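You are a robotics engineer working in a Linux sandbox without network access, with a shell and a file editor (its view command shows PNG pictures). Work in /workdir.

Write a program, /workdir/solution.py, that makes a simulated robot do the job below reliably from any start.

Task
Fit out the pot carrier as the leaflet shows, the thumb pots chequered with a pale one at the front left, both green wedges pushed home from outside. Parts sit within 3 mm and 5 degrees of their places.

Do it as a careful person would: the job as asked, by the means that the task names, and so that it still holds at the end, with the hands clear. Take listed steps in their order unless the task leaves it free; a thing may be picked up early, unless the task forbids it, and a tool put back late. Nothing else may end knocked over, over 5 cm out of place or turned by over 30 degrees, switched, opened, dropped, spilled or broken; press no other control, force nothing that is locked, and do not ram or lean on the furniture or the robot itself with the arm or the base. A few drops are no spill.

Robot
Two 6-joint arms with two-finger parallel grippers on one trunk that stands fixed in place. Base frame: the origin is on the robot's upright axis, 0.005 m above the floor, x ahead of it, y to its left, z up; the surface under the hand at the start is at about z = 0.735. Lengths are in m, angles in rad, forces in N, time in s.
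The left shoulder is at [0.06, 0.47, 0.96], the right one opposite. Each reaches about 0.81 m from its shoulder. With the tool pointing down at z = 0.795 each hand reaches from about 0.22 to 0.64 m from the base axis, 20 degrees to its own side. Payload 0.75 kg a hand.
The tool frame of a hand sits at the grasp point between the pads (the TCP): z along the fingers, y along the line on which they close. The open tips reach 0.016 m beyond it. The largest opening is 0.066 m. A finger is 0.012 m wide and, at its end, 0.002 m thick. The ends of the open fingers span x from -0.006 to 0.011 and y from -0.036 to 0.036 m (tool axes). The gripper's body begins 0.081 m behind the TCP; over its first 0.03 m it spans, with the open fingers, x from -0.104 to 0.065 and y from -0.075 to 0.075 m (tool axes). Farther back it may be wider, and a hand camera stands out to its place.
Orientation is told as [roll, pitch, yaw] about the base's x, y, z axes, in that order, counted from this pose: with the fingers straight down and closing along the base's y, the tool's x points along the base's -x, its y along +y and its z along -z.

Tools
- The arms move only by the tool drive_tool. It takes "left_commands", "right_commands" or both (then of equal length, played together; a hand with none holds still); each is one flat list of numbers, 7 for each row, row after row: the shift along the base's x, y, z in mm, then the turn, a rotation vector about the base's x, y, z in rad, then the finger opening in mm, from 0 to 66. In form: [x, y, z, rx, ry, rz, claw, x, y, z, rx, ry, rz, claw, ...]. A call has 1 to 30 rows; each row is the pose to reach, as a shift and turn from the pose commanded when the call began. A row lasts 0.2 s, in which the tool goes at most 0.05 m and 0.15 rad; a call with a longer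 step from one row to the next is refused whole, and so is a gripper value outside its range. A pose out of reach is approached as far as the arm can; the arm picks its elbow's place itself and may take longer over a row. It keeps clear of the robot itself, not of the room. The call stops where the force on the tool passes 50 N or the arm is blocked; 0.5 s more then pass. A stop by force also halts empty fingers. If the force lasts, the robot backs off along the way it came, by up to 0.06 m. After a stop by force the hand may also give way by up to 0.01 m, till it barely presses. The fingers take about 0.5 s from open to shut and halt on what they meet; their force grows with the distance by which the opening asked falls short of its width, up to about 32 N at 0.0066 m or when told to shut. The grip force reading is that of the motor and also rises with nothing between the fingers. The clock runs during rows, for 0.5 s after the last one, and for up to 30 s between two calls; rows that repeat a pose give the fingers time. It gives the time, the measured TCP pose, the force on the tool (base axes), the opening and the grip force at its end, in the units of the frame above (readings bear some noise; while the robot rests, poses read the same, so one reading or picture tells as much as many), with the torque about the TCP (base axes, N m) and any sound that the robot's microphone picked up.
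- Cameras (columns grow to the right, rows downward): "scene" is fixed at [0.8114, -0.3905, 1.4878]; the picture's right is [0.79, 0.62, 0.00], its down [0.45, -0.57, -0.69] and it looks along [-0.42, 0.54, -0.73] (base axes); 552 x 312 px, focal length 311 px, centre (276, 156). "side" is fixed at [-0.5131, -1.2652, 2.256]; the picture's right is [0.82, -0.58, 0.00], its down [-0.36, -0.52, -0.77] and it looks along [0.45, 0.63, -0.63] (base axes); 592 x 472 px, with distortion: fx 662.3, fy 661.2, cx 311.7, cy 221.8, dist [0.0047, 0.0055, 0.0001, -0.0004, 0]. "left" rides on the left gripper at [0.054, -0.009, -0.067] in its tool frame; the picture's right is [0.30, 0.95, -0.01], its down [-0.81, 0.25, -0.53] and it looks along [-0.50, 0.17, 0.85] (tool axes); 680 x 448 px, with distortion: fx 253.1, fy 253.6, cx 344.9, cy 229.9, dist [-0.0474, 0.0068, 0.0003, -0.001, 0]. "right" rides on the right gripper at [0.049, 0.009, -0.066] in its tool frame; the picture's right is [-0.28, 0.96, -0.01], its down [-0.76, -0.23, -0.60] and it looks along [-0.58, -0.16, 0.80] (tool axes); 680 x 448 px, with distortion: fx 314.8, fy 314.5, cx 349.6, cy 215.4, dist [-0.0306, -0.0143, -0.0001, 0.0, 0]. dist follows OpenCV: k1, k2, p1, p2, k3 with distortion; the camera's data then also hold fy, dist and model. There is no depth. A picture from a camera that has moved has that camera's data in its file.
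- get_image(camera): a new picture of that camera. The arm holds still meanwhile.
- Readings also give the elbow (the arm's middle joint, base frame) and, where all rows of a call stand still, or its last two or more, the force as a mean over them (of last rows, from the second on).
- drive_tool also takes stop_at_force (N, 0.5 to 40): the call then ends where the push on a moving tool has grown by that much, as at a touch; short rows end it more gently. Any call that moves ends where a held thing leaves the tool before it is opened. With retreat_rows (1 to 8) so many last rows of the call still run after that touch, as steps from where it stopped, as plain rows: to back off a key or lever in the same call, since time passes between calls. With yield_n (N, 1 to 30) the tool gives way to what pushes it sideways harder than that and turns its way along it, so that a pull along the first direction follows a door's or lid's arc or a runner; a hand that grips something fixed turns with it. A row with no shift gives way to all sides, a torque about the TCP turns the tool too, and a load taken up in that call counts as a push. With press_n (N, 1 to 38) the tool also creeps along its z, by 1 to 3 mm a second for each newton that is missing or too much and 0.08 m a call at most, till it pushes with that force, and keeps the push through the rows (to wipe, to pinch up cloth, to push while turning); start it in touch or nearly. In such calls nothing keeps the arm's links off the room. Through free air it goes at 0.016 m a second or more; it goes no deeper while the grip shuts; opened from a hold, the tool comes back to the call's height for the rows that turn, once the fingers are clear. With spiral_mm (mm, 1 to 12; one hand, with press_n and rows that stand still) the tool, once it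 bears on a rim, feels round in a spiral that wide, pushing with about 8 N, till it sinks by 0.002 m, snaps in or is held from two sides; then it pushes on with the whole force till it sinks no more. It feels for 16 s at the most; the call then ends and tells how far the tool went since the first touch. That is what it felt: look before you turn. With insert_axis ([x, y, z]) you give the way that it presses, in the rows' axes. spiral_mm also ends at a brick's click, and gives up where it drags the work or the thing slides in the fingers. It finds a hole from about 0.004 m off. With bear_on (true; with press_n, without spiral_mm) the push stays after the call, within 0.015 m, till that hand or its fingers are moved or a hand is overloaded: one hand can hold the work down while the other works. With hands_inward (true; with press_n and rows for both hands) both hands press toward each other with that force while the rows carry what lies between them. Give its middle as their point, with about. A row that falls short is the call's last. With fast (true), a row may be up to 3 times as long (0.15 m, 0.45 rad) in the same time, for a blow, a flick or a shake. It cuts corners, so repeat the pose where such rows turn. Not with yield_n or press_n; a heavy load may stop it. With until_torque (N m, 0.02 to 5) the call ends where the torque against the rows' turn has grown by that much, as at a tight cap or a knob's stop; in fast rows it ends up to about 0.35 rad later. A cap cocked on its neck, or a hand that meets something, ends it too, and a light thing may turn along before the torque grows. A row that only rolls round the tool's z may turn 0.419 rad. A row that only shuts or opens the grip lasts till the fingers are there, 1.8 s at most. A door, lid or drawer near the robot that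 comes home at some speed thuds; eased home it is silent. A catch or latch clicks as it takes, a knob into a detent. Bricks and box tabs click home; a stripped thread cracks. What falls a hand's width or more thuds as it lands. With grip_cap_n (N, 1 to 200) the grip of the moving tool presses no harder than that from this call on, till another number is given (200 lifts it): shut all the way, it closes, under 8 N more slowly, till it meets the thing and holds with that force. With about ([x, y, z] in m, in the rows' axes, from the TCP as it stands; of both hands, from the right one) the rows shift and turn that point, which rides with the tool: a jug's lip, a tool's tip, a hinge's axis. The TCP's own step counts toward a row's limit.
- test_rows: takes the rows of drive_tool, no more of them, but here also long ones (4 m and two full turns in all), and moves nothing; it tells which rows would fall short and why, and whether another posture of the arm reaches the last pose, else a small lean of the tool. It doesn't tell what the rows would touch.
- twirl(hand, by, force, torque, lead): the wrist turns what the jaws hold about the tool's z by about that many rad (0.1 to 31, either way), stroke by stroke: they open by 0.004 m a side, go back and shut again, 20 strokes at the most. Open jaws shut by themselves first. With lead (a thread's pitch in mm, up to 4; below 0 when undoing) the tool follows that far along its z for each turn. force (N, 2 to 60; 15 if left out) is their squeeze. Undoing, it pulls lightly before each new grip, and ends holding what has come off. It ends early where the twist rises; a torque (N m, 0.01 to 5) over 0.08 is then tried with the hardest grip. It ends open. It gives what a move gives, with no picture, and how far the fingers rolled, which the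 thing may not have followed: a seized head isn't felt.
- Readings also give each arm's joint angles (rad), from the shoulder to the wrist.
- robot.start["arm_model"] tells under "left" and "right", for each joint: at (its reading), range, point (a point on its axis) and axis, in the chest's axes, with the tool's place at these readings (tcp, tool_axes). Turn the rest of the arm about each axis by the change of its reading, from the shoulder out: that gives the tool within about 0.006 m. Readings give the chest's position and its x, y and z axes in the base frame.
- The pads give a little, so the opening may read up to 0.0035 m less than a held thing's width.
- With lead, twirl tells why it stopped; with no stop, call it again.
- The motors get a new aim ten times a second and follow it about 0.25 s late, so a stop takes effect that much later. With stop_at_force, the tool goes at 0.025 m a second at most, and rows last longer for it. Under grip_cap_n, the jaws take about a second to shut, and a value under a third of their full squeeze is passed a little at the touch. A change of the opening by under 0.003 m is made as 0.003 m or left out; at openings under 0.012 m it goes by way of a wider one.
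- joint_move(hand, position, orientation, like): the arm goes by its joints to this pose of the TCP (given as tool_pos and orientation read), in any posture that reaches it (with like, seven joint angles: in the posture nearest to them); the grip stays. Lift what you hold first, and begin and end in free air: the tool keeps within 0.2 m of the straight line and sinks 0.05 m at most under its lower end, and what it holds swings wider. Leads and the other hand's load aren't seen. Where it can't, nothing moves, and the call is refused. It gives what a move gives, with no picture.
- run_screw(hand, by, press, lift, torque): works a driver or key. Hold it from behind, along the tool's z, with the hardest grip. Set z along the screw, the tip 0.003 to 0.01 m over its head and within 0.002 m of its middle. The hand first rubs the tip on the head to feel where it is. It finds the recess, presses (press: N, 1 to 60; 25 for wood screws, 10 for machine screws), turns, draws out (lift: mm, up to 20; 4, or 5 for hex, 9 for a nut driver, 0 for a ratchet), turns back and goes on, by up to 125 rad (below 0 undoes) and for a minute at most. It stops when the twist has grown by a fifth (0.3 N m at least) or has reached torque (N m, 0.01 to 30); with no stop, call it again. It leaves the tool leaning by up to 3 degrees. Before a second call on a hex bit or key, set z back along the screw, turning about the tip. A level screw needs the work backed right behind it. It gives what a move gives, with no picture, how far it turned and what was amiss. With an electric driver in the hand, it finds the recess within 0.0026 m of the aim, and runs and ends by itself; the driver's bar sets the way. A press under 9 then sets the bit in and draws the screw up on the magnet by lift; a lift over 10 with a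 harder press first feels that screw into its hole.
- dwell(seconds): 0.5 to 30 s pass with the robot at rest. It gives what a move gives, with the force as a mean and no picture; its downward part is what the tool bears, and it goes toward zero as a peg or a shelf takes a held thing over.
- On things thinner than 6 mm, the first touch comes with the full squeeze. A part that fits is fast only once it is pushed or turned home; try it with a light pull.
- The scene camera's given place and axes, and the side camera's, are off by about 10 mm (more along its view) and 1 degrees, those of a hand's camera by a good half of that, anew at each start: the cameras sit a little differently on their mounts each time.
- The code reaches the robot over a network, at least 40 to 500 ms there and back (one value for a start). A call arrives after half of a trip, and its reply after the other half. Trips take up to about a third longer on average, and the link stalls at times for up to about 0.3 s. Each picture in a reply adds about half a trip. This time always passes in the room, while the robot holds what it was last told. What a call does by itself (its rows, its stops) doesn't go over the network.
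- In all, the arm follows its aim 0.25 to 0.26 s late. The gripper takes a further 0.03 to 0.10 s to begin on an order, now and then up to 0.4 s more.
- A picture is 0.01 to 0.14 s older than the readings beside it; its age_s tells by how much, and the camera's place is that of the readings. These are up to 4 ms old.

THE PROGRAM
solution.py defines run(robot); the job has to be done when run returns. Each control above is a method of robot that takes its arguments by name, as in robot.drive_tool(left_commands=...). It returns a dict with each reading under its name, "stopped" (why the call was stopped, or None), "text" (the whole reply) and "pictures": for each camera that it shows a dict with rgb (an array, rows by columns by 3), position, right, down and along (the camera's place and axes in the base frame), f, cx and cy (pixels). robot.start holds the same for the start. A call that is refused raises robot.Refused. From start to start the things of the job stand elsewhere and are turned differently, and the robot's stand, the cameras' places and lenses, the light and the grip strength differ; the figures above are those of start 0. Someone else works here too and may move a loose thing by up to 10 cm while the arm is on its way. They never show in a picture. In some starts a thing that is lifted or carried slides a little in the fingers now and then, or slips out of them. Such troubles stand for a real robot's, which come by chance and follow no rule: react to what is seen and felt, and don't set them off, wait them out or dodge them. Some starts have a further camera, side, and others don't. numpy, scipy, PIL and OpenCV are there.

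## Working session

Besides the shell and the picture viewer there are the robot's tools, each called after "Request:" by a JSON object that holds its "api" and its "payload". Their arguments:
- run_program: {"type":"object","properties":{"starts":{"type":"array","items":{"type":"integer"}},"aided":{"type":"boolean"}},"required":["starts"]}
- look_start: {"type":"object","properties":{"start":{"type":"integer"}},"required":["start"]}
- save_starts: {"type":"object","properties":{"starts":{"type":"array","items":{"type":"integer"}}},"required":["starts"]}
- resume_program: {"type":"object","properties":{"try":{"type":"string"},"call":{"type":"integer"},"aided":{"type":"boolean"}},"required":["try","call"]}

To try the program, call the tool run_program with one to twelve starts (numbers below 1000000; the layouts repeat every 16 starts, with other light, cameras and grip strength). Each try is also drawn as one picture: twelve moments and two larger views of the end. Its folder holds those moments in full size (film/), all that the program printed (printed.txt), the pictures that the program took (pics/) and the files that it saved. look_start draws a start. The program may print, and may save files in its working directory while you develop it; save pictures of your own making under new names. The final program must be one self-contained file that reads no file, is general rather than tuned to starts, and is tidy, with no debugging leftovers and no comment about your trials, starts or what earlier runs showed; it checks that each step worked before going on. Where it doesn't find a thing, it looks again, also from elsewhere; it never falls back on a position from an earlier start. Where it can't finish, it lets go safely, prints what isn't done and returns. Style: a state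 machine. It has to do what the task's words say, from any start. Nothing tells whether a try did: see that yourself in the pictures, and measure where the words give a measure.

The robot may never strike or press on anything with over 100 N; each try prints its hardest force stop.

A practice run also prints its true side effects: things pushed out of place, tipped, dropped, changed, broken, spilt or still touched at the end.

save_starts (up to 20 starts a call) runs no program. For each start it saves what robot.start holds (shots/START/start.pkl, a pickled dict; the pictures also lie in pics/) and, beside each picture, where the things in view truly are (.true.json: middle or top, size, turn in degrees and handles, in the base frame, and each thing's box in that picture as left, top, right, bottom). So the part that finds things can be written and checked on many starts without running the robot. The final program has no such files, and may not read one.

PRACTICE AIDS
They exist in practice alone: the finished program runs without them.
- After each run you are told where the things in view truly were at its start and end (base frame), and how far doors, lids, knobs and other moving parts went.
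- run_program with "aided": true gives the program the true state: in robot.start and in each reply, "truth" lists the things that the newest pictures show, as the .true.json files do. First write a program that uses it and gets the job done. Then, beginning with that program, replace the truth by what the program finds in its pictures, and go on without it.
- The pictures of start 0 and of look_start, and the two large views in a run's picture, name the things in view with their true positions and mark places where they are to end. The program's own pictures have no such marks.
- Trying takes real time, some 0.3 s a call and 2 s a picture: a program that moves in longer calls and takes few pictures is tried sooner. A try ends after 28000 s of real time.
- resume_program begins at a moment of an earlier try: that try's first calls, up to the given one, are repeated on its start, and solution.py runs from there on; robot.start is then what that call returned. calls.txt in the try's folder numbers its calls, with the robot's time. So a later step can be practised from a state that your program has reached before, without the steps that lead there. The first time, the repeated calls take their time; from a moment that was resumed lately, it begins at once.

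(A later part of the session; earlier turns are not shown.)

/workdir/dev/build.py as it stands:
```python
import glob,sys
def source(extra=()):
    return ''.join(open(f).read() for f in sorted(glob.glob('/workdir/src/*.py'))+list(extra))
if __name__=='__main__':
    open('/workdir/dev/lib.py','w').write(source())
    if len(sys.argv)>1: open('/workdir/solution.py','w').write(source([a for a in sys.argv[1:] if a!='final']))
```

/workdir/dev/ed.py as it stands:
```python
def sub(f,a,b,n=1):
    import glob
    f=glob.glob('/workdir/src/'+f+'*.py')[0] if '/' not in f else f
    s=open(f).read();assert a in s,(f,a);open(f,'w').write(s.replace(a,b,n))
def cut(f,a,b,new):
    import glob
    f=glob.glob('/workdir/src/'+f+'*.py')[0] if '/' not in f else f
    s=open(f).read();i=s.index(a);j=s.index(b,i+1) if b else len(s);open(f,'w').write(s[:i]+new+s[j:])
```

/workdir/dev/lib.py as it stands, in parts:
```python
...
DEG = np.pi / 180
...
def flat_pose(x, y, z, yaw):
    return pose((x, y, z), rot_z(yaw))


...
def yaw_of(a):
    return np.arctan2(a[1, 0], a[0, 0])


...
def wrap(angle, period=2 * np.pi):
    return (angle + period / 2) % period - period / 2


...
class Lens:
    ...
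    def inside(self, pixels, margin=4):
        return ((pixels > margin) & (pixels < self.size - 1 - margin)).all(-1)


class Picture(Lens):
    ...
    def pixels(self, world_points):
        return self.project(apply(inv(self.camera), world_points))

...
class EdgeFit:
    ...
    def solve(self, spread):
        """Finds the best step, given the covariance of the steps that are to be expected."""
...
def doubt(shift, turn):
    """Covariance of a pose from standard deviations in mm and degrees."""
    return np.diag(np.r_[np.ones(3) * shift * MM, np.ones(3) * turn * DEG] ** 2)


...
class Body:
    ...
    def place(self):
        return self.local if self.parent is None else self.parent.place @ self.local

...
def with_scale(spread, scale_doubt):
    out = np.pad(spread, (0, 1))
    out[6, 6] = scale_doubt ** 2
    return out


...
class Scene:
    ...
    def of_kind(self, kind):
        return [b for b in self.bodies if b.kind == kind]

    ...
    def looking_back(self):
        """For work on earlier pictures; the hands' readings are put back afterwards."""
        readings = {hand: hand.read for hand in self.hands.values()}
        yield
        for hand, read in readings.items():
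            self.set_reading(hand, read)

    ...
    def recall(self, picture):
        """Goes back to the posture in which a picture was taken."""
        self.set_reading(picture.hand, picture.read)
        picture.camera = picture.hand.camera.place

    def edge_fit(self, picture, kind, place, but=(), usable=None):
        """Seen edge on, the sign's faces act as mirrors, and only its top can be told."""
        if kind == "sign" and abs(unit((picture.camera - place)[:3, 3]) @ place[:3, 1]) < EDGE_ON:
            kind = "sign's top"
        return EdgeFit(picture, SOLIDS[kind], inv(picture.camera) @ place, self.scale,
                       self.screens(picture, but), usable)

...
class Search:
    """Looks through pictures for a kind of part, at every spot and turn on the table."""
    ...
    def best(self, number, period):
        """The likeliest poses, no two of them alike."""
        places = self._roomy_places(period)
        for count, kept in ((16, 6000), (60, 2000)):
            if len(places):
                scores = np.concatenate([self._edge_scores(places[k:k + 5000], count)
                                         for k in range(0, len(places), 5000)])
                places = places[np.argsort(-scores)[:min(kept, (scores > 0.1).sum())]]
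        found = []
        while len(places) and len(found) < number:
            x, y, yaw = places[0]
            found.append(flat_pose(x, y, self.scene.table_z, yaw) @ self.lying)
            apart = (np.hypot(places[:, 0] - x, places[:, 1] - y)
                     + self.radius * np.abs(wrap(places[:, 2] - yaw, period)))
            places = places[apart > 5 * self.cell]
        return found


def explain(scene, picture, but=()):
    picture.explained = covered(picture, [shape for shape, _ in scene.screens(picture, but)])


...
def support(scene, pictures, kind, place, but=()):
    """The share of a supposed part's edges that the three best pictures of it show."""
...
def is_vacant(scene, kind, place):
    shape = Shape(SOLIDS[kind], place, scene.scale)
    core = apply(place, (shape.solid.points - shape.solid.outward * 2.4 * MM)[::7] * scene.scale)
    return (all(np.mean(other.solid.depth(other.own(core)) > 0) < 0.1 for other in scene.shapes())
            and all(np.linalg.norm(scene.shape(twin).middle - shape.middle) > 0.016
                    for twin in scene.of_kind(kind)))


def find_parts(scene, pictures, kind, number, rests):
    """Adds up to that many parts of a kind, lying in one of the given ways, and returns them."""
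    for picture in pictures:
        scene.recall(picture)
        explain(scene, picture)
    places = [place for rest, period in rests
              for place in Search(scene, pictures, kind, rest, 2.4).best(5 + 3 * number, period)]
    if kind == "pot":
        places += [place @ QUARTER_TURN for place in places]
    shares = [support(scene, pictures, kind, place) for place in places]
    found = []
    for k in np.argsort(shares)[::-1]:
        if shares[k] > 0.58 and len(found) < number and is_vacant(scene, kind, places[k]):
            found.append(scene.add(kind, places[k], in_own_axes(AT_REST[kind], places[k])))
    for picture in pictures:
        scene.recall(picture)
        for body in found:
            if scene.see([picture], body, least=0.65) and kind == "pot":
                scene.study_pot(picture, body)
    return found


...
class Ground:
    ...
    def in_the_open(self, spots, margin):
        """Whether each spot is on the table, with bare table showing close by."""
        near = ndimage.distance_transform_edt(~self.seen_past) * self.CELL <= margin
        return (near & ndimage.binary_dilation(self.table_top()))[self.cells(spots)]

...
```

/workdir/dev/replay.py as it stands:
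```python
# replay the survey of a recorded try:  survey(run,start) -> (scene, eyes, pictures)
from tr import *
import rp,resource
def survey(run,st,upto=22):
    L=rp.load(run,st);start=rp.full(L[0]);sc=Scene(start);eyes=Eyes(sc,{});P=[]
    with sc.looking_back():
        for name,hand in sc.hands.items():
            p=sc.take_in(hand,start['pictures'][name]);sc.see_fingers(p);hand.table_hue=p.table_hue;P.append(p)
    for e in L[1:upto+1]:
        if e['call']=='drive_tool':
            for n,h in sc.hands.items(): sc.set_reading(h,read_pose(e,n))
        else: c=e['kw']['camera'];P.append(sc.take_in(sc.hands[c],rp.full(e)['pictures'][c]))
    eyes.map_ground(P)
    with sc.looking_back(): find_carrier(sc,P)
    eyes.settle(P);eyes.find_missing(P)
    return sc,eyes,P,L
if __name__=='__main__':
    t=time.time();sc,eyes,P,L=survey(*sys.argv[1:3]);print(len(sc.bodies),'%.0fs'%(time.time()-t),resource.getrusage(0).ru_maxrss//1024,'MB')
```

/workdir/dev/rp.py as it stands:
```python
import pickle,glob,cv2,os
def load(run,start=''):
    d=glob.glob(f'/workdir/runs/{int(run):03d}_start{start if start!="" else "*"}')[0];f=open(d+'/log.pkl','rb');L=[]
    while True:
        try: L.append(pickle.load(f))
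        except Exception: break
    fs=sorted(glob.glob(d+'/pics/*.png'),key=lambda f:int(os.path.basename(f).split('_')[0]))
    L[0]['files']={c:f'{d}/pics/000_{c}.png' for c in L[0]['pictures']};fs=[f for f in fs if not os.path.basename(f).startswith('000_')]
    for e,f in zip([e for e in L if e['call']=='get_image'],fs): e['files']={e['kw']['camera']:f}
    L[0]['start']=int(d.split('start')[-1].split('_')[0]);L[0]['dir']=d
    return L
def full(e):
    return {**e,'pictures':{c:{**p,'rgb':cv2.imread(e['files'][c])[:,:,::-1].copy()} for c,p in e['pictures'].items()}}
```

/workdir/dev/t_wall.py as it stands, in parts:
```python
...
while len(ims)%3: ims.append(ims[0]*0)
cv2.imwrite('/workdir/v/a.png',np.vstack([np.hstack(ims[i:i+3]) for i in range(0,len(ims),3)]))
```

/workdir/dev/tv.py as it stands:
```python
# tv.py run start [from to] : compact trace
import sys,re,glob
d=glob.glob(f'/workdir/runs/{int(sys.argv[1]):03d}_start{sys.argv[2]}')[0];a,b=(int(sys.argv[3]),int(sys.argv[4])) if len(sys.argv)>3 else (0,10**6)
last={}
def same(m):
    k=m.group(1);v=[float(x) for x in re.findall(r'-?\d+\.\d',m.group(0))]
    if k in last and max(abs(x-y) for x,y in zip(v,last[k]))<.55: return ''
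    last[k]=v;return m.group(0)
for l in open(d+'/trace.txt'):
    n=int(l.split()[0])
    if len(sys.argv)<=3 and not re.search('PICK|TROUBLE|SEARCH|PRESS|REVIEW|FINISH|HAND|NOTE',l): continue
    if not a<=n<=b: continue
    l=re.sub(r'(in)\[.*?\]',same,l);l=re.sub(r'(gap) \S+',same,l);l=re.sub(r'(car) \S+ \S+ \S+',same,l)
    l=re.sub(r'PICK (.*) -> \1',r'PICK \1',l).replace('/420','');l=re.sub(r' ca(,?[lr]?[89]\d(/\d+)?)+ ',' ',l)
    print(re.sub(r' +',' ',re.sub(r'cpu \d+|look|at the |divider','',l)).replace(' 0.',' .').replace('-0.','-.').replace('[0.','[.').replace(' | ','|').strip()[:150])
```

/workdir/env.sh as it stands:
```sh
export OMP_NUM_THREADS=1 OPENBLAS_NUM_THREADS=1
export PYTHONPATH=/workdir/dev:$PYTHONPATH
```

```bash
cd /workdir && . env.sh; python3 dev/build.py && grep -n "def hop" -A3 src/f_arms.py | head -5; cat > /tmp/t5.py <<'E'
from replay import *
sc,eyes,P,L=survey(18,41)
print([(b.kind[:2],b.place[:2,3].round(3)) for b in sc.of_kind('wedge')])
d=pickle.load(open(L[0]['dir']+'/scene1148.pkl','rb'))
W=[b[1] for b in d['bodies'] if b[0]=='wedge'];print([w[:3,3].round(3) for w in W],[yaw_of(w)/DEG for w in W])
w=[w for w in W if w[1,3]<.2][0]
ims=[]
with sc.looking_back():
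  for p in P:
    sc.recall(p);explain(sc,p);px=p.pixels(w[:3,3])
    if p.inside(px):
        f=sc.edge_fit(p,'wedge',w).solve(with_scale(doubt((2,2,1.5),(.7,.7,2)),.003))
        x,y=px.astype(int);print(p.hand.name,px.round(),'d %.2f'%np.linalg.norm(p.camera[:3,3]-w[:3,3]),'expl',p.explained[y,x],'green',p.stuff['green'][y,x],'share %.2f %d'%(f.share,f.count))
        ims.append(cv2.resize(cv2.getRectSubPix(p.rgb,(80,80),(float(x),float(y))),None,fx=2,fy=2))
  print('open',sc.ground.in_the_open(w[None,:2,3],.034))
  for pl in Search(sc,P,'wedge',np.eye(3),2.4).best(8,2*np.pi): print(pl[:2,3].round(3),round(yaw_of(pl)/DEG),'%.2f'%support(sc,P,'wedge',pl))
cv2.imwrite('/workdir/v/a.png',np.hstack(ims)[:,:,::-1])
E
python3 /tmp/t5.py
```

```text
78:    def hop(self, goal, way):
79-        """Backs off along a way and comes onto a pose, each joint from the same side as ever.
80-
81-        Friction then leaves much the same error each time, which the lag makes up for. Joints that
[]
[array([0.298, 0.093, 0.74 ]), array([0.339, 0.283, 0.74 ])] [np.float64(79.42796966119262), np.float64(111.76685841120269)]
left [230.  58.] d 0.33 expl False green 255 share 0.81 182Traceback (most recent call last):
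  File "/tmp/t5.py", line 14, in <module>
    ims.append(cv2.resize(cv2.getRectSubPix(p.rgb,(80,80),(float(x),float(y))),None,fx=2,fy=2))
                                            ^^^^^
AttributeError: 'Picture' object has no attribute 'rgb'
```

```bash
cd /workdir && sed -n 1,125p src/c_vision.py
```

```text
# ---------------------------------------------------------------- pictures

BINS = 8


def as_bytes(shares):
    return np.uint8(np.clip(shares, 0, 1) * 255)


def oriented_edges(colour, cap=0.07):
    """For each of BINS directions, how strongly the colour changes that way and no other."""
    logs = np.log(colour + 25)
    gx, gy = cv2.Sobel(logs, -1, 1, 0, scale=1 / 8), cv2.Sobel(logs, -1, 0, 1, scale=1 / 8)
    ones = np.ones((1, 3), np.float32)
    xx, xy, yy = (cv2.transform(p, ones) for p in (gx * gx, gx * gy, gy * gy))
    maps = []
    for angle in np.arange(BINS) * np.pi / BINS:
        c, s = float(np.cos(angle)), float(np.sin(angle))
        across = np.maximum(xx * (c * c) + xy * (2 * c * s) + yy * (s * s), 0)
        lead = np.sqrt(across) - 1.5 * np.sqrt(np.maximum(xx + yy - across, 0))
        maps.append(as_bytes((lead - 0.015) / cap))
    return maps


def bin_of(normals):
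    return np.round(np.arctan2(normals[..., 1], normals[..., 0]) / np.pi * BINS).astype(int) % BINS


class Lens:
    def __init__(self, data):
        self.size = np.array(np.shape(data["rgb"])[1::-1])
        self.focal = np.array([data["f"], data.get("fy", data["f"])])
        self.centre = np.array([data["cx"], data["cy"]]) - 0.5
        self.dist = np.array(data.get("dist", np.zeros(5)), float)

    def project(self, points):
        """Pixels of points that are given in the camera's axes."""
        z = np.maximum(points[..., 2], 1e-3)
        x, y = points[..., 0] / z, points[..., 1] / z
        rr = np.minimum(x * x + y * y, 3.5)
        k1, k2, p1, p2, k3 = (float(k) for k in self.dist)
        gain = 1 + rr * (k1 + rr * (k2 + rr * k3))
        bent = 2 * np.clip(p1 * y + p2 * x, -0.02, 0.02)
        return (np.stack([x * (gain + bent) + p2 * rr, y * (gain + bent) + p1 * rr], -1)
                * self.focal + self.centre)

    def rays(self, pixels):
        """Directions in the camera's axes."""
        flat = ((np.reshape(pixels, (-1, 1, 2)) - self.centre) / self.focal).astype(float)
        flat = cv2.undistortPoints(flat, np.eye(3), self.dist)[:, 0]
        return np.c_[flat, np.ones(len(flat))]

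    def inside(self, pixels, margin=4):
        return ((pixels > margin) & (pixels < self.size - 1 - margin)).all(-1)


class Picture(Lens):
    """One picture of a hand camera, and what in it has the table's colour."""

    def __init__(self, data, table_hue=None):
        super().__init__(data)
        rgb = np.asarray(data["rgb"], np.float32)
        self.hand = self.read = self.gap = self.camera = self.other_arm = None
        self.colour = cv2.GaussianBlur(rgb, (0, 0), 0.6)
        soft = cv2.GaussianBlur(rgb, (0, 0), 1.1)
        self.grain = 1.5 * np.median(np.abs(self.colour - soft)[::3, ::3]) + 0.1
        logs, self.level = np.log(soft + 8), soft[..., 1].copy()
        self.red, yellowness = logs[..., 0] - logs[..., 1], logs[..., 1] - logs[..., 2]
        self.table_hue = table_hue or self._table_hue(yellowness)
        red, yellow, grey = self.table_hue
        cool = np.clip((0.72 - (self.red - red) / max(grey - red, 0.1)) / 0.25, 0, 1)
        green = np.clip((yellowness - yellow - 0.17) / 0.1, 0, 1)
        lit = np.clip((self.level - 15) / 15, 0, 1)
        self.table = cool * (1 - green) * lit
        level = soft.max(2)
        usual = np.average(level[::4, ::4], weights=self.table[::4, ::4] + 0.001)
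        warmth = self.red - grey + 0.5 * (yellowness - yellow)
        self.stuff = {"green": as_bytes(cool * green * lit), "wood": as_bytes((warmth - 0.06) / 0.08),
                      "black": as_bytes(np.clip((1.2 - level / usual) / 0.2, 0, 1) * (1 - self.table)),
                      "any": as_bytes(1 - self.table)}
        self._edge_maps = {}

    def _table_hue(self, yellowness):
        """The table's hue, as the least red in view, and the redness of plain grey."""
        lit = self.level > 40
        cool = lit & (self.red < np.percentile(self.red[lit], 10) + 0.09)
        red, yellow = float(np.median(self.red[cool])), float(np.median(yellowness[cool]))
        plain = (self.level > 70) & (self.red > red + 0.1)
        plain &= yellowness <= np.percentile(yellowness[plain], 25) + 0.05
        return red, yellow, float(np.median(self.red[plain]))

    def pixels(self, world_points):
        return self.project(apply(inv(self.camera), world_points))

    @staticmethod
    def sample(image, pixels):
        grid = np.asarray(pixels, np.float32)
        flat = grid.ndim == 2
        out = cv2.remap(image, grid[None] if flat else grid, None, cv2.INTER_LINEAR,
                        borderMode=cv2.BORDER_REPLICATE)
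        return out[0] if flat else out

    def paleness(self, world_points):
        """Grows with the brightness of these points against the table, and falls with redness."""
        pixels, level = self.pixels(world_points), self.level
        rows, columns = np.indices(level.shape)[:, ::4, ::4]
        apart = np.hypot(columns - pixels[:, 0].mean(), rows - pixels[:, 1].mean())
        near = self.table[::4, ::4] / (1 + (apart / 100) ** 4) + 1e-9
        bright = np.percentile(self.sample(level, pixels), 85) + 1
        return (np.log(bright / np.average(level[::4, ::4], weights=near))
                - 2 * (np.median(self.sample(self.red, pixels)) - self.table_hue[2]))

    def edge_maps(self, blur):
        if 0 not in self._edge_maps:
            self._edge_maps[0] = oriented_edges(cv2.GaussianBlur(self.colour, (0, 0), 0.92))
        if blur not in self._edge_maps:
            kernel = np.ones((2 * int(blur * 0.6) + 1,) * 2, np.uint8)
            self._edge_maps[blur] = np.array([cv2.GaussianBlur(cv2.dilate(m, kernel), (0, 0), blur)
                                              for m in self._edge_maps[0]])
        return self._edge_maps[blur]

    def steps_across(self, pixels, normals, reach):
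        """Colour steps along each normal: their distances and how sure each is.
```

```bash
cd /workdir && . env.sh && sed -i 's/p.rgb,(80/np.uint8(p.colour),(80/' /tmp/t5.py && cat >> /tmp/t5.py <<'E'
print([(h.name,np.round(h.table_hue,2)) for h in sc.hands.values()])
print([(b.kind[:2],b.place[:2,3].round(3)) for b in sc.bodies])
E
python3 /tmp/t5.py
```

```text
[]
[array([0.298, 0.093, 0.74 ]), array([0.339, 0.283, 0.74 ])] [np.float64(79.42796966119262), np.float64(111.76685841120269)]
left [230.  58.] d 0.33 expl False green 255 share 0.81 182
right [456. 243.] d 0.46 expl True green 0 share 0.00 0
right [555. 227.] d 0.36 expl False green 255 share 0.95 93
right [356. 201.] d 0.35 expl False green 255 share 0.84 132
open [ True]
[ 0.518 -0.345] -63 0.46
[ 0.54  -0.326] -127 0.36
[ 0.556 -0.314] -127 0.38
[ 0.528 -0.358] -55 0.46
[ 0.528 -0.336] 32 0.45
[ 0.552 -0.308] 32 0.29
[ 0.524 -0.33 ] -135 0.28
[ 0.556 -0.317] 48 0.45
[('left', array([-0.27,  0.03, -0.01])), ('right', array([-0.24,  0.03, -0.03]))]
[('ca', array([0.505, 0.111])), ('ha', array([0.399, 0.154])), ('lo', array([0.636, 0.46 ])), ('po', array([ 0.401, -0.169])), ('po', array([ 0.341, -0.113])), ('po', array([ 0.631, -0.127])), ('po', array([ 0.521, -0.063])), ('po', array([0.307, 0.015])), ('po', array([ 0.412, -0.077])), ('po', array([ 0.51, -0.14])), ('po', array([ 0.64 , -0.006])), ('sh', array([0.432, 0.478])), ('sh', array([0.514, 0.429])), ('sh', array([0.605, 0.261])), ('st', array([0.336, 0.433])), ('si', array([0.336, 0.433]))]
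```

```bash
cd /workdir && . env.sh && python3 - <<'E'
from ed import *
sub('e_se','''        """The likeliest poses, no two of them alike."""''','''        """The likeliest poses: no two of them alike, and no more than three at one spot."""''')
cut('e_se','''        found = []
        while len(places) and len(found) < number:''','''def explain(''','''        found = np.zeros((0, 3))
        while len(places) and len(found) < number:
            found = np.r_[found, places[:1]]
            apart = np.linalg.norm((places - found[-1])[:, :2], axis=1)
            turned = self.radius * np.abs(wrap(places[:, 2] - found[-1, 2], period))
            crowded = (np.linalg.norm((found - found[-1])[:, :2], axis=1) < 0.02).sum() > 2
            places = places[apart > 0.02 if crowded else apart + turned > 5 * self.cell]
        return [flat_pose(x, y, self.scene.table_z, yaw) @ self.lying for x, y, yaw in found]


''')
sub('e_se','.best(5 + 3 * number, period)]','.best(14 + 3 * number, period)]')
E
python3 dev/build.py; cat > dev/t_sup.py <<'E'
# t_sup.py run:start ... : supports of accepted parts and best rejected vacant candidate
from replay import *
import lib
f0=lib.find_parts;s0=lib.support
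for a in sys.argv[1:]:
    o=[];S=[]
    def sup(sc,P,k,pl,but=()):
        r=s0(sc,P,k,pl,but);S.append((r,pl));return r
    def fp(sc,P,k,n,*r):
        S.clear();F=f0(sc,P,k,n,*r)
        d=lambda pl,b:np.linalg.norm((pl-b.place)[:3,3])
        t=[max(s for s,pl in S if d(pl,b)<.012) if any(d(pl,b)<.012 for s,pl in S) else 0 for b in F];fa=[s for s,pl in S if lib.is_vacant(sc,k,pl)]
        o.append('%s%s %.0f/%.0f'%(k[:2],'' if len(F)==n else '!%d'%len(F),100*min(t,default=0),100*max(fa,default=0)));return F
    lib.find_parts=fp;lib.support=sup;t=time.time()
    survey(*a.split(':'));print(a,' '.join(o),'%.0fs'%(time.time()-t),flush=True)
E
(python3 dev/t_sup.py 18:40 18:41 18:42 18:43 18:45 18:46 18:47 18:49 > /tmp/o1 2>&1 &) ; python3 dev/t_sup.py 12:32 12:34 12:35 12:39 13:33 13:36 13:37 13:38 13:44; cat /tmp/o1
```

```text
12:32 ha 95/0 lo 91/51 po 89/51 sh 93/50 si 91/53 we 85/46 20s
12:34 ha 89/0 lo 94/58 po 78/53 sh 94/69 si 90/58 we 90/50 23s
12:35 ha 94/0 lo 86/54 po 88/48 sh 90/54 si 90/52 we 83/40 21s
12:39 ha 91/0 lo 92/53 po 87/59 sh 91/50 si 85/48 we 89/31 20s
13:33 ha 87/0 lo 90/52 po 86/53 sh 90/50 si 86/47 we 89/49 20s
13:36 ha 96/0 lo 95/52 po 85/48 sh 89/50 si 91/53 we 90/32 18s
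13:37 ha 94/0 lo 94/69 po 82/60 sh 91/73 si 92/56 we 89/45 19s
13:38 ha 96/0 lo 90/46 po 83/47 sh 76/53 si 74/50 we 87/50 16s
13:44 ha 92/0 lo 94/48 po 88/52 sh 91/65 si 90/62 we 91/52 18s
18:40 ha 93/0 lo 93/66 po 83/54 sh 92/44 si 91/52 we 90/31 21s
18:41 ha 94/0 lo 88/45 po 73/45 sh 94/63 si 85/51 we 83/46 19s
18:42 ha 94/0 lo 93/56 po 89/51 sh 91/61 si 90/54 we 88/54 22s
18:43 ha 90/0 lo 93/48 po 84/43 sh 92/63 si 85/49 we 85/33 24s
18:45 ha 92/0 lo 93/63 po 85/42 sh 93/58 si 86/50 we 85/56 20s
18:46 ha 92/0 lo 90/52 po 75/54 sh 92/63 si 91/48 we 86/47 21s
18:47 ha 94/0 lo 96/55 po 85/57 sh 92/56 si 91/55 we 80/44 16s
18:49 ha 98/0 lo 90/52 po 86/49 sh 91/50 si 83/55 we 85/55 16s
```

```bash
cd /workdir && . env.sh && t() { echo "== $1"; python3 dev/tv.py 18 $1 $2 $3; }; t 47 236 262; t 49 220 240; t 46 128 160; t 46 545 575; t 46 645 662; t 41 783 790
```

```text
== 47
237 moved st [. .4 .3] [ 1.8 -1.2 -.3]
237 moved si [ .7 -.5 1. ] [1.8 1.6 1.4]
237 l st97/231 si69/364 tool[-.9 2.5 1.6|2.9 -.8 2.4]
239 moved si [-.2 -.1 6.3] [ .7 .6 -.9]
239 l st69/231 si67/364 tool[-2.4 2.2 8.4|.8 -.7 -.8]
241 l st70/224 si64/364 tool[-2.1 1.6 3.5|.3 -.2 -.2]
243 l st69/219 si62/364 tool[-.0 1.3 2.1|.0 .0 .1]
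243 TROUBLE the sign has moved
243 RECOVER
244 CHOOSE
244 PICK sign left at [.313 .466 .755] x 0 tilt 0 slack 0 open 30
246 moved si [2.8 1.3 7.5] [-3.9 3.5 -.6]
246 l si95/254 tool[-15.3 1.5 -119.9|6.4 2.0 -.2]
247 GRIP
248 moved st [-1.5 -.4 -1.7] [-1.1 -.2 .2]
248 moved si [-.2 .5 -4.7] [-1. 1.5 -.5]
248 l st99/182 si72/348 tool[-3.9 3.1 -38.2|2.3 1.3 -.2]
250 moved si [ 3.3 -. -1.5] [-1.1 -.5 -.3]
250 l st96/192 si71/353 tool[-4.5 .2 -27.0|1.4 -.2 -.3]
252 moved si [ .7 -. -4.9] [ . -.3 -.5]
252 l st93/152 si74/352 tool[1.1 -1.0 -6.2|.1 -.1 -.1]
254 l st94/154 si78/352 tool[-.3 -.1 -.3|-.3 .3 .0]
255 LIFT
257 moved si [-6.3 . -2.9] [-. -1.4 .1]
257 l si75/114 [324.5 105.4 37.8|-2.2 4.3 -3.0] in[-6.6 -.1 2.7|-.0 1.2 -.1] gap 2.7
257 CARRY
259 l si74/124 [-5.9 -2.4 160.9|.2 .6 .1] car 462.8 130.2 -93.3
== 49
220 l shl100/239,r100/107 [.1 .3 -.0|-.0 .2 -.4] car 553.1 151.0 -91.2
220 CHOOSE
220 PICK sign left at [.396 .475 .739] x 0 tilt 0 slack 0 open 30
225 l si94/219 tool[1.0 -2.3 -143.1|.3 -.8 .3]
226 GRIP
227 l st90/151 si!56/362 tool[-1.7 -.8 -30.3|.6 -.3 -.3]
227 TROUBLE the sign has moved
227 RECOVER
228 CHOOSE
228 PICK sign left at [.396 .475 .74 ] x 0 tilt 0 slack 0 open 30
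230 l si86/218 tool[-1.9 .0 -136.9|1.8 -1.5 -.3]
231 GRIP
232 l st91/160 si78/366 tool[-.8 -1.1 -31.3|.5 -.5 .4]
234 l st98/117 si94/360 tool[-.6 .3 1.6|.4 -.4 .3]
235 LIFT
237 l si78/142 [319.9 97.4 34.0|.4 .5 -4.5] in[-.0 -.0 -1.9|-.0 -.2 -.1] gap 2.5
237 CARRY
239 l si87/138 [-3.3 -2.2 166.0|-.0 -.2 .6]
== 46
129 l sh100/334 tool[59.5 .3 -162.1|.5 -.5 .2]
130 GRIP
131 l sh94 tool[11.8 -.3 -28.5|-.6 -.3 -.3]
133 moved sh [ .6 1.1 -.4] [2.2 .3 . ]
133 l sh99/415 tool[.9 1.2 5.5|2.1 -.4 .8]
135 moved sh [-6.6 1.7 -.5] [3.2 .3 . ]
135 l sh88/380 tool[-7.0 -.5 1.4|3.3 -.3 1.0]
137 moved sh [ 7.6 1.7 -.7] [ 3.3 -.2 -. ]
137 l sh98 tool[7.5 -.6 4.3|3.5 .4 .8]
139 moved sh [ .3 1.8 -.9] [ 3.4 -. -. ]
139 l sh98/412 tool[.0 -.5 .8|3.3 .3 1.1]
139 TROUBLE the short has moved
139 RECOVER
140 CHOOSE
140 PICK left short left at [.574 .436 .741] x -25 tilt 20 slack 0 open 34
142 l sh62/354 tool[57.3 -28.8 -159.4|-4.1 -1.9 .4]
143 GRIP
144 moved sh [-.6 -1.8 -.5] [-4. .2 -. ]
144 l sh96 tool[11.7 -2.9 -23.5|4.8 -.1 1.5]
146 moved sh [ .8 -1.1 1.7] [-2.9 .5 -. ]
146 l sh99 tool[5.1 -.4 -19.9|2.8 .3 1.2]
148 moved sh [ .3 -2.3 .2] [-4. -.3 -. ]
148 l sh99/411 tool[.2 -1.3 -2.1|3.5 -.5 1.5]
148 TROUBLE the short has moved
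148 RECOVER
149 CHOOSE
149 PICK left short left at [.579 .435 .742] x 25 tilt 30 slack 0 open 34
151 moved sh [-.9 -1.6 -.3] [-3.2 -.2 .2]
151 l sh100/157 tool[-80.4 .7 -146.0|3.2 .7 -3.5]
152 GRIP
153 l sh96 tool[-13.7 -6.8 -26.0|-1.1 .1 .7]
155 l sh95 tool[-13.6 .1 -19.8|-.3 -.2 -.1]
157 l sh88 tool[-.5 -.9 1.2|.1 .1 -.3]
158 LIFT
160 l sh90/325 [114.7 181.6 33.9|-.5 .2 77.6] in[.6 .0 -1.1|-.1 -.1 .0] gap 6.8
160 CARRY
== 46
545 l po93 [.4 -.0 -.8|-.1 .0 -.2] car 513.8 173.9 -79.3
545 CHOOSE
545 PICK dark pot 4 front right at [ .65 -.016 .741] x 0 tilt 60 slack 20 open 66
549 r tool[-107.5 -.2 -65.3|-1.3 .3 -1.2]
552 r po88 tool[-33.0 -27.8 -89.7|-7.7 33.0 29.4]
553 GRIP
554 r po77/362 tool[-15.9 -4.4 -14.0|.2 .9 -.1]
556 r po75/359 tool[-20.2 -1.8 -14.0|-.0 -.0 -.1]
558 moved po [ .2 -1. -.1] [-.8 -. . ]
558 r po76/338 tool[-15.9 .2 -6.4|-.2 -.4 .6]
560 r po88/291 tool[-7.3 -1.6 -2.2|.3 -.3 .2]
562 r po82/317 tool[-9.8 -.8 -3.1|.1 -.6 -.1]
564 r po81/334 tool[-12.7 1.2 -4.2|-.0 -.7 .4]
564 TROUBLE the fingers don't get round the pot
564 RECOVER
565 CHOOSE
565 PICK dark pot 4 front right at [ .651 -.016 .741] x 0 tilt 50 slack 28 open 66
568 moved po [-. 1.4 -.4] [1.7 .2 .1]
568 r po93/300 tool[112.2 -4.4 -98.2|.0 3.6 .0]
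569 GRIP
570 r po90 tool[13.8 5.6 -18.2|-.3 -1.6 -.2]
572 r po90 tool[15.2 -.9 -15.0|-.1 -.1 -.0]
574 r po87 tool[10.4 -2.7 -5.9|.3 .9 .4]
== 46
645 l hal95/380,r89/289 [-.4 .2 24.4|.1 -.1 -.0] in[.6 .0 3.6|.2 .2 -.2] gap 32.6 car 514.2 174.0 -79.3
645 FEED
648 l hal97/354,r91/343 [-.3 .5 8.7|-.3 .3 .1]
651 l hal96/346,r87/409 [1.0 .7 .1|-.2 .1 .0] car 513.6 173.9 -79.2
651 RELEASE
654 CHECK
656 l hal99/325,r88 [1.0 .7 .1|-.2 .1 .0]
656 CHOOSE
656 PICK left wedge left at [.308 .146 .741] x -16 tilt 0 slack 0 open 45
657 TROUBLE the left arm has no free way
657 RECOVER
657 CHOOSE
657 PICK left wedge left at [.308 .146 .741] x -16 tilt 0 slack 0 open 45
660 l we95/222 tool[.9 -4.6 -179.0|.7 -.2 .0]
661 GRIP
662 l we99/319 tool[-3.3 .8 -34.9|.1 -.1 .2]
== 41
783 l po81 tool[1.0 1.4 1.4|-.3 .3 .0]
785 l po83 tool[.8 .4 .8|-.2 .2 -.0]
786 LIFT
788 l po83 [-129.2 220.5 33.0|-.8 .4 43.1] in[1.2 .0 .4|-1.0 .1 .2] gap 38.2
788 CARRY
788 NOTE aside
790 l po81 [1.4 1.2 180.5|.2 -.1 -.2] car 506.8 101.9 -88.1
```

```bash
cd /workdir && . env.sh && python3 dev/tv.py 18 46 120 128 | grep PICK; python3 dev/tv.py 18 47 225 236; python3 dev/ov.py 18 47 235,237,239,254 2 2 sign; sed -n 125,271p src/c_vision.py
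```

```text
125 PICK left short left at [.58 .434 .741] x 25 tilt 20 slack 0 open 34
226 l shl92,r93/128 [-.0 .7 -.2|-.1 .1 .1] car 462.7 130.6 -93.3
226 CHOOSE
226 PICK sign left at [.312 .466 .745] x 0 tilt 20 slack 0 open 30
231 l si93/224 tool[43.3 5.5 -127.0|2.1 -2.6 -.3]
232 GRIP
233 l st100/267 si96/360 tool[11.6 2.3 -31.2|.9 -.9 -.2]
235 l st97/201 si90/364 tool[8.0 1.2 -22.9|.3 -.3 .1]
        """Colour steps along each normal: their distances and how sure each is.

        The normals point out of the part, so a step with table behind it is not the part's.
        """
        at = np.arange(-reach - 2, reach + 1.01, 0.5)
        lines = pixels[:, None] + normals[:, None] * at[:, None]
        side = normals[:, None, ::-1] * (1, -1)
        colour = sum(self.sample(self.colour, lines + k * side) for k in (-1.3, 0, 1.3)) / 3
        slope = np.linalg.norm(colour[:, 2:] - colour[:, :-2], axis=2)
        before, peak, after = slope[:, 2:-2], slope[:, 3:-1], slope[:, 4:]
        level = colour[:, 4:-2].mean(2) + 25
        sure = np.clip((peak - 2.2 * self.grain - 0.025 * level) / (0.13 * level), 0, 1)
        sure *= (peak >= before) & (peak > after)
        sure *= 1 - 0.9 * self.sample(self.table, lines[:, :-6])
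        places = at[4:-2] + 0.25 * np.clip((before - after) / (before - 2 * peak + after - 1e-6),
                                           -1, 1)
        best = np.argsort(-sure, axis=1)[:, :4]
        return np.take_along_axis(places, best, 1), np.take_along_axis(sure, best, 1)


# ---------------------------------------------------------------- fitting a solid to a picture

class EdgeFit:
    """Fits one solid to one picture.

    A step has seven numbers: a shift and a turn in the solid's own axes, and a change of scale.
    """

    PIXEL_VARIANCE = 0.7 ** 2
    BEVEL = 0.3 * MM

    def __init__(self, picture, solid, seen_as, scale, screens=(), usable=None):
        self.picture, self.solid, self.seen_as, self.scale = picture, solid, seen_as, scale
        self.screens = screens
        self.usable = np.ones(len(solid.points), bool) if usable is None else usable
        self.step = np.zeros(7)
        self.share = self.snug = self.merit = 0.0
        self.chosen = self._visible(self.step)
        self.count = len(self.chosen)
        self.information, self.pull, self.stiffness = np.zeros((7, 7)), np.zeros(7), None

    def _placed(self, step, chosen):
        place, scale = nudged(self.seen_as, step[:6]), self.scale + step[6]
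        points = apply(place, self.solid.points[chosen] * scale)
        pixels = self.picture.project(points)
        along = self.solid.along[chosen] @ place[:3, :3].T
        return place, scale, points, pixels, self.picture.project(points + along * MM) - pixels

    def _visible(self, step, most=420):
        solid, chosen = self.solid, np.flatnonzero(self.usable)
        place, scale, points, pixels, along = self._placed(step, chosen)
        density = solid.rank[chosen] / (np.linalg.norm(along, axis=1) + 1e-9)
        shown = self.picture.inside(pixels) & (points[:, 2] > 0.02) & (density < 0.45)
        if shown.sum() > 3 * most:
            shown &= density < np.sort(density[shown])[3 * most]
        chosen, points, density = chosen[shown], points[shown], density[shown]
        lifted = solid.points[chosen] + solid.outward[chosen] * 0.1 * MM
        free = solid.hit(inv(place)[:3, 3] / scale, lifted) > (9 if solid.outline_only else 1)
        for shape, grown in self.screens:
            nearer = points[free] - unit(points[free]) * (1.5 * MM + 2 * grown)
            free[free] = ~shape.hides(np.zeros(3), nearer, grown)
        return chosen[free][np.argsort(density[free])[:most]]

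    def _linearised(self, step, chosen):
        """Pixels, outward normals, and how far a step moves each pixel along its normal."""
        place, scale, points, pixels, along = self._placed(step, chosen)
        normals = unit(along[:, ::-1] * (-1, 1))
        moved = self.picture.project(points[:, None] + place[:3, :3].T * 1e-5) - pixels[:, None]
        slope = (moved * normals[:, None]).sum(2) / 1e-5
        sign = np.where((slope * self.solid.outward[chosen]).sum(1) < 0, -1, 1)[:, None]
        slope, own = slope * sign, self.solid.points[chosen]
        rows = np.c_[slope, np.cross(own * scale, slope), (slope * own).sum(1)]
        return pixels, normals * sign, rows

    def _rough_scores(self, steps, chosen, bins, blur):
        own = (self.solid.points[chosen] * (self.scale + steps[:, 6, None, None]))
        turns = self.seen_as[:3, :3] @ Rotation.from_rotvec(steps[:, 3:6]).as_matrix()
        points = own @ turns.transpose(0, 2, 1) + apply(self.seen_as, steps[:, :3])[:, None]
        pixels = self.picture.project(points.astype(np.float32))
        at = np.clip(pixels + 0.5, 0, self.picture.size - 1).astype(int)
        return self.picture.edge_maps(blur)[bins, at[..., 1], at[..., 0]].mean(1) / 255

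    def _search(self, spread, rows, normals):
        """A few distinct steps within the spread at which edges line up roughly."""
        random = np.random.default_rng(0)
        chosen, bins = self.chosen[:110], bin_of(normals[:110])
        root = np.linalg.cholesky(spread)
        sizes, axes = np.linalg.svd(rows @ root / np.sqrt(len(rows)), full_matrices=False)[1:]
        root = root @ axes.T
        blurs = [b for b in (5, 2.5, 1.2) if b < sizes[0] * 0.7] or [1.2]
        number = int(np.clip(25 * np.prod(np.maximum(1, 1.5 * sizes / blurs[0])), 150, 4000))
        tries = random.normal(size=(number, 7)) * np.where(sizes > 0.4 * blurs[0], 1.3, 0.2)
        for blur in np.repeat(blurs, 2):
            scores = (self._rough_scores(tries @ root.T, chosen, bins, blur)
                      - 0.002 * (tries ** 2).sum(1))
            tries, kept = tries[np.argsort(-scores)[:200]], []
            while len(tries) and len(kept) < 8:
                kept.append(tries[0])
                tries = tries[np.linalg.norm((tries - tries[0]) * sizes, axis=1) > 1.3 * blur]
            jolts = random.normal(size=(40, 1, 7)) * np.minimum(0.45 * blur / (sizes + 1e-9), 0.5)
            jolts[0] = 0
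            tries = (np.array(kept) + jolts).reshape(-1, 7)
        return np.array(kept[:3]) @ root.T

    def _refined(self, step, stiffness, first_reach):
        chosen = self._visible(step) if step.any() else self.chosen
        if len(chosen) < 12:
            return None
        for reach, widths in ((first_reach, (first_reach / 2, first_reach / 3, 1.0)),
                              (2.5, (0.9, 0.7, 0.7))):
            pixels, normals, rows = self._linearised(step, chosen)
            places, sure = self.picture.steps_across(pixels, normals, reach)
            blur = np.hypot(1, self.BEVEL * np.linalg.norm(rows[:, :3], axis=1, keepdims=True))
            places, rows = places / blur, rows / blur
            change, each = np.zeros(7), np.arange(len(rows))
            for width in widths:
                misses = places - (rows @ change)[:, None]
                weights = sure / (1 + (misses / width) ** 2) ** 2
                best = weights.argmax(1)
                weighted = rows.T * weights[each, best] / self.PIXEL_VARIANCE
                information = weighted @ rows
                pull = weighted @ places[each, best]
                change = np.linalg.solve(information + stiffness, pull - stiffness @ step)
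            pull = pull + information @ step
            step = step + change
        misses = places - (rows @ change)[:, None]
        met = (np.minimum(1, 4 * sure) * np.clip(2 - np.abs(misses) / 0.7, 0, 1)).max(1)
        ways = np.abs(self.solid.along[chosen]).argmax(1)
        share = np.average(met, weights=(np.bincount(ways)[ways] + 8.0) ** -0.6)
        snug = (np.minimum(1, 4 * sure) * np.exp(-2 * misses ** 2)).max(1).mean()
        merit = share - step @ stiffness @ step / (60 + 2 * len(chosen))
        return merit, share, snug, step, information, pull, len(chosen)

    def solve(self, spread):
        """Finds the best step, given the covariance of the steps that are to be expected."""
        if self.count < 12:
            return self
        spread = spread + np.eye(7) * 1e-11
        _, normals, rows = self._linearised(np.zeros(7), self.chosen)
        doubt = np.percentile(np.sqrt(((rows @ spread) * rows).sum(1)), 90)
        starts = [np.zeros(7)] + (list(self._search(spread, rows, normals)) if doubt > 1.6 else [])
        self.stiffness = np.linalg.inv(spread)
        found = [f for f in (self._refined(s, self.stiffness, 4.0) for s in starts) if f]
        if found:
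            (self.merit, self.share, self.snug, self.step, self.information, self.pull,
             self.count) = max(found, key=lambda f: f[0])
        return self
```

View /workdir/v/a.png

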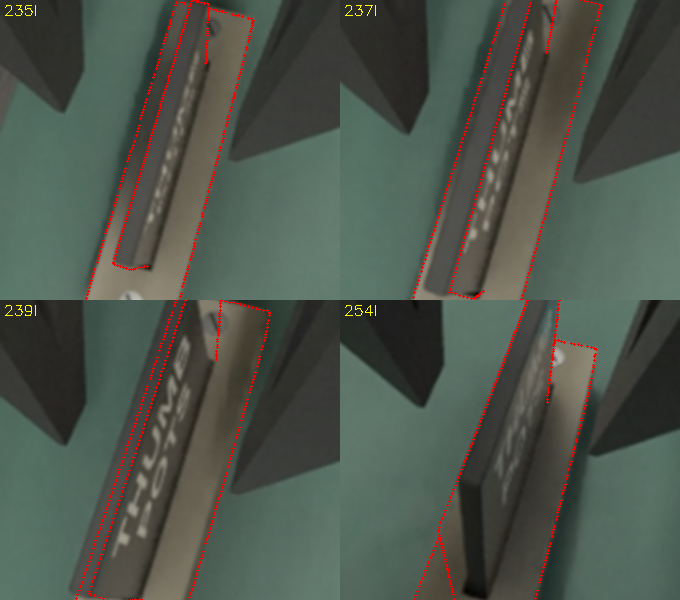

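```bash
cd /workdir && . env.sh && cat > dev/tt.py <<'E'
# tt.py run start name from to : truth of things with that name where it changes, with gaps
import sys,rp
L=rp.load(sys.argv[1],sys.argv[2]);last={}
for e in L[int(sys.argv[4]):int(sys.argv[5])+1]:
    for i,t in enumerate(t for t in e.get('truth',[]) if sys.argv[3] in t['name']):
        v=(t['centre'],t['yaw'],t['tilt'])
        if last.get(i)!=v: print(e['n'],i,*v,'gap %.1f %.1f'%(e['left_finger_gap']*1e3,e['right_finger_gap']*1e3) if 'left_finger_gap' in e else '')
        last[i]=v
E
python3 dev/tt.py 18 47 sign 228 258;python3 dev/tt.py 18 46 short 128 160
```

```text
228 0 [0.305, 0.464, 0.773] -96.0 0 gap 18.3 65.9
255 0 [0.305, 0.464, 0.773] -96.0 2 gap 2.7 65.9
256 0 [0.305, 0.463, 0.811] -96.0 2 gap 2.7 65.9
258 0 [0.394, 0.128, 0.935] -93.0 3 gap 2.7 65.9
128 0 [0.575, 0.439, 0.758] 88.0 0 gap 33.8 66.1
128 1 [0.511, 0.179, 0.766] 11.0 0 gap 33.8 66.1
128 2 [0.374, 0.597, 0.758] -126.0 0 gap 33.8 66.1
158 0 [0.575, 0.439, 0.758] 89.0 0 gap 6.8 66.1
159 0 [0.578, 0.439, 0.799] 89.0 0 gap 6.8 66.1
```

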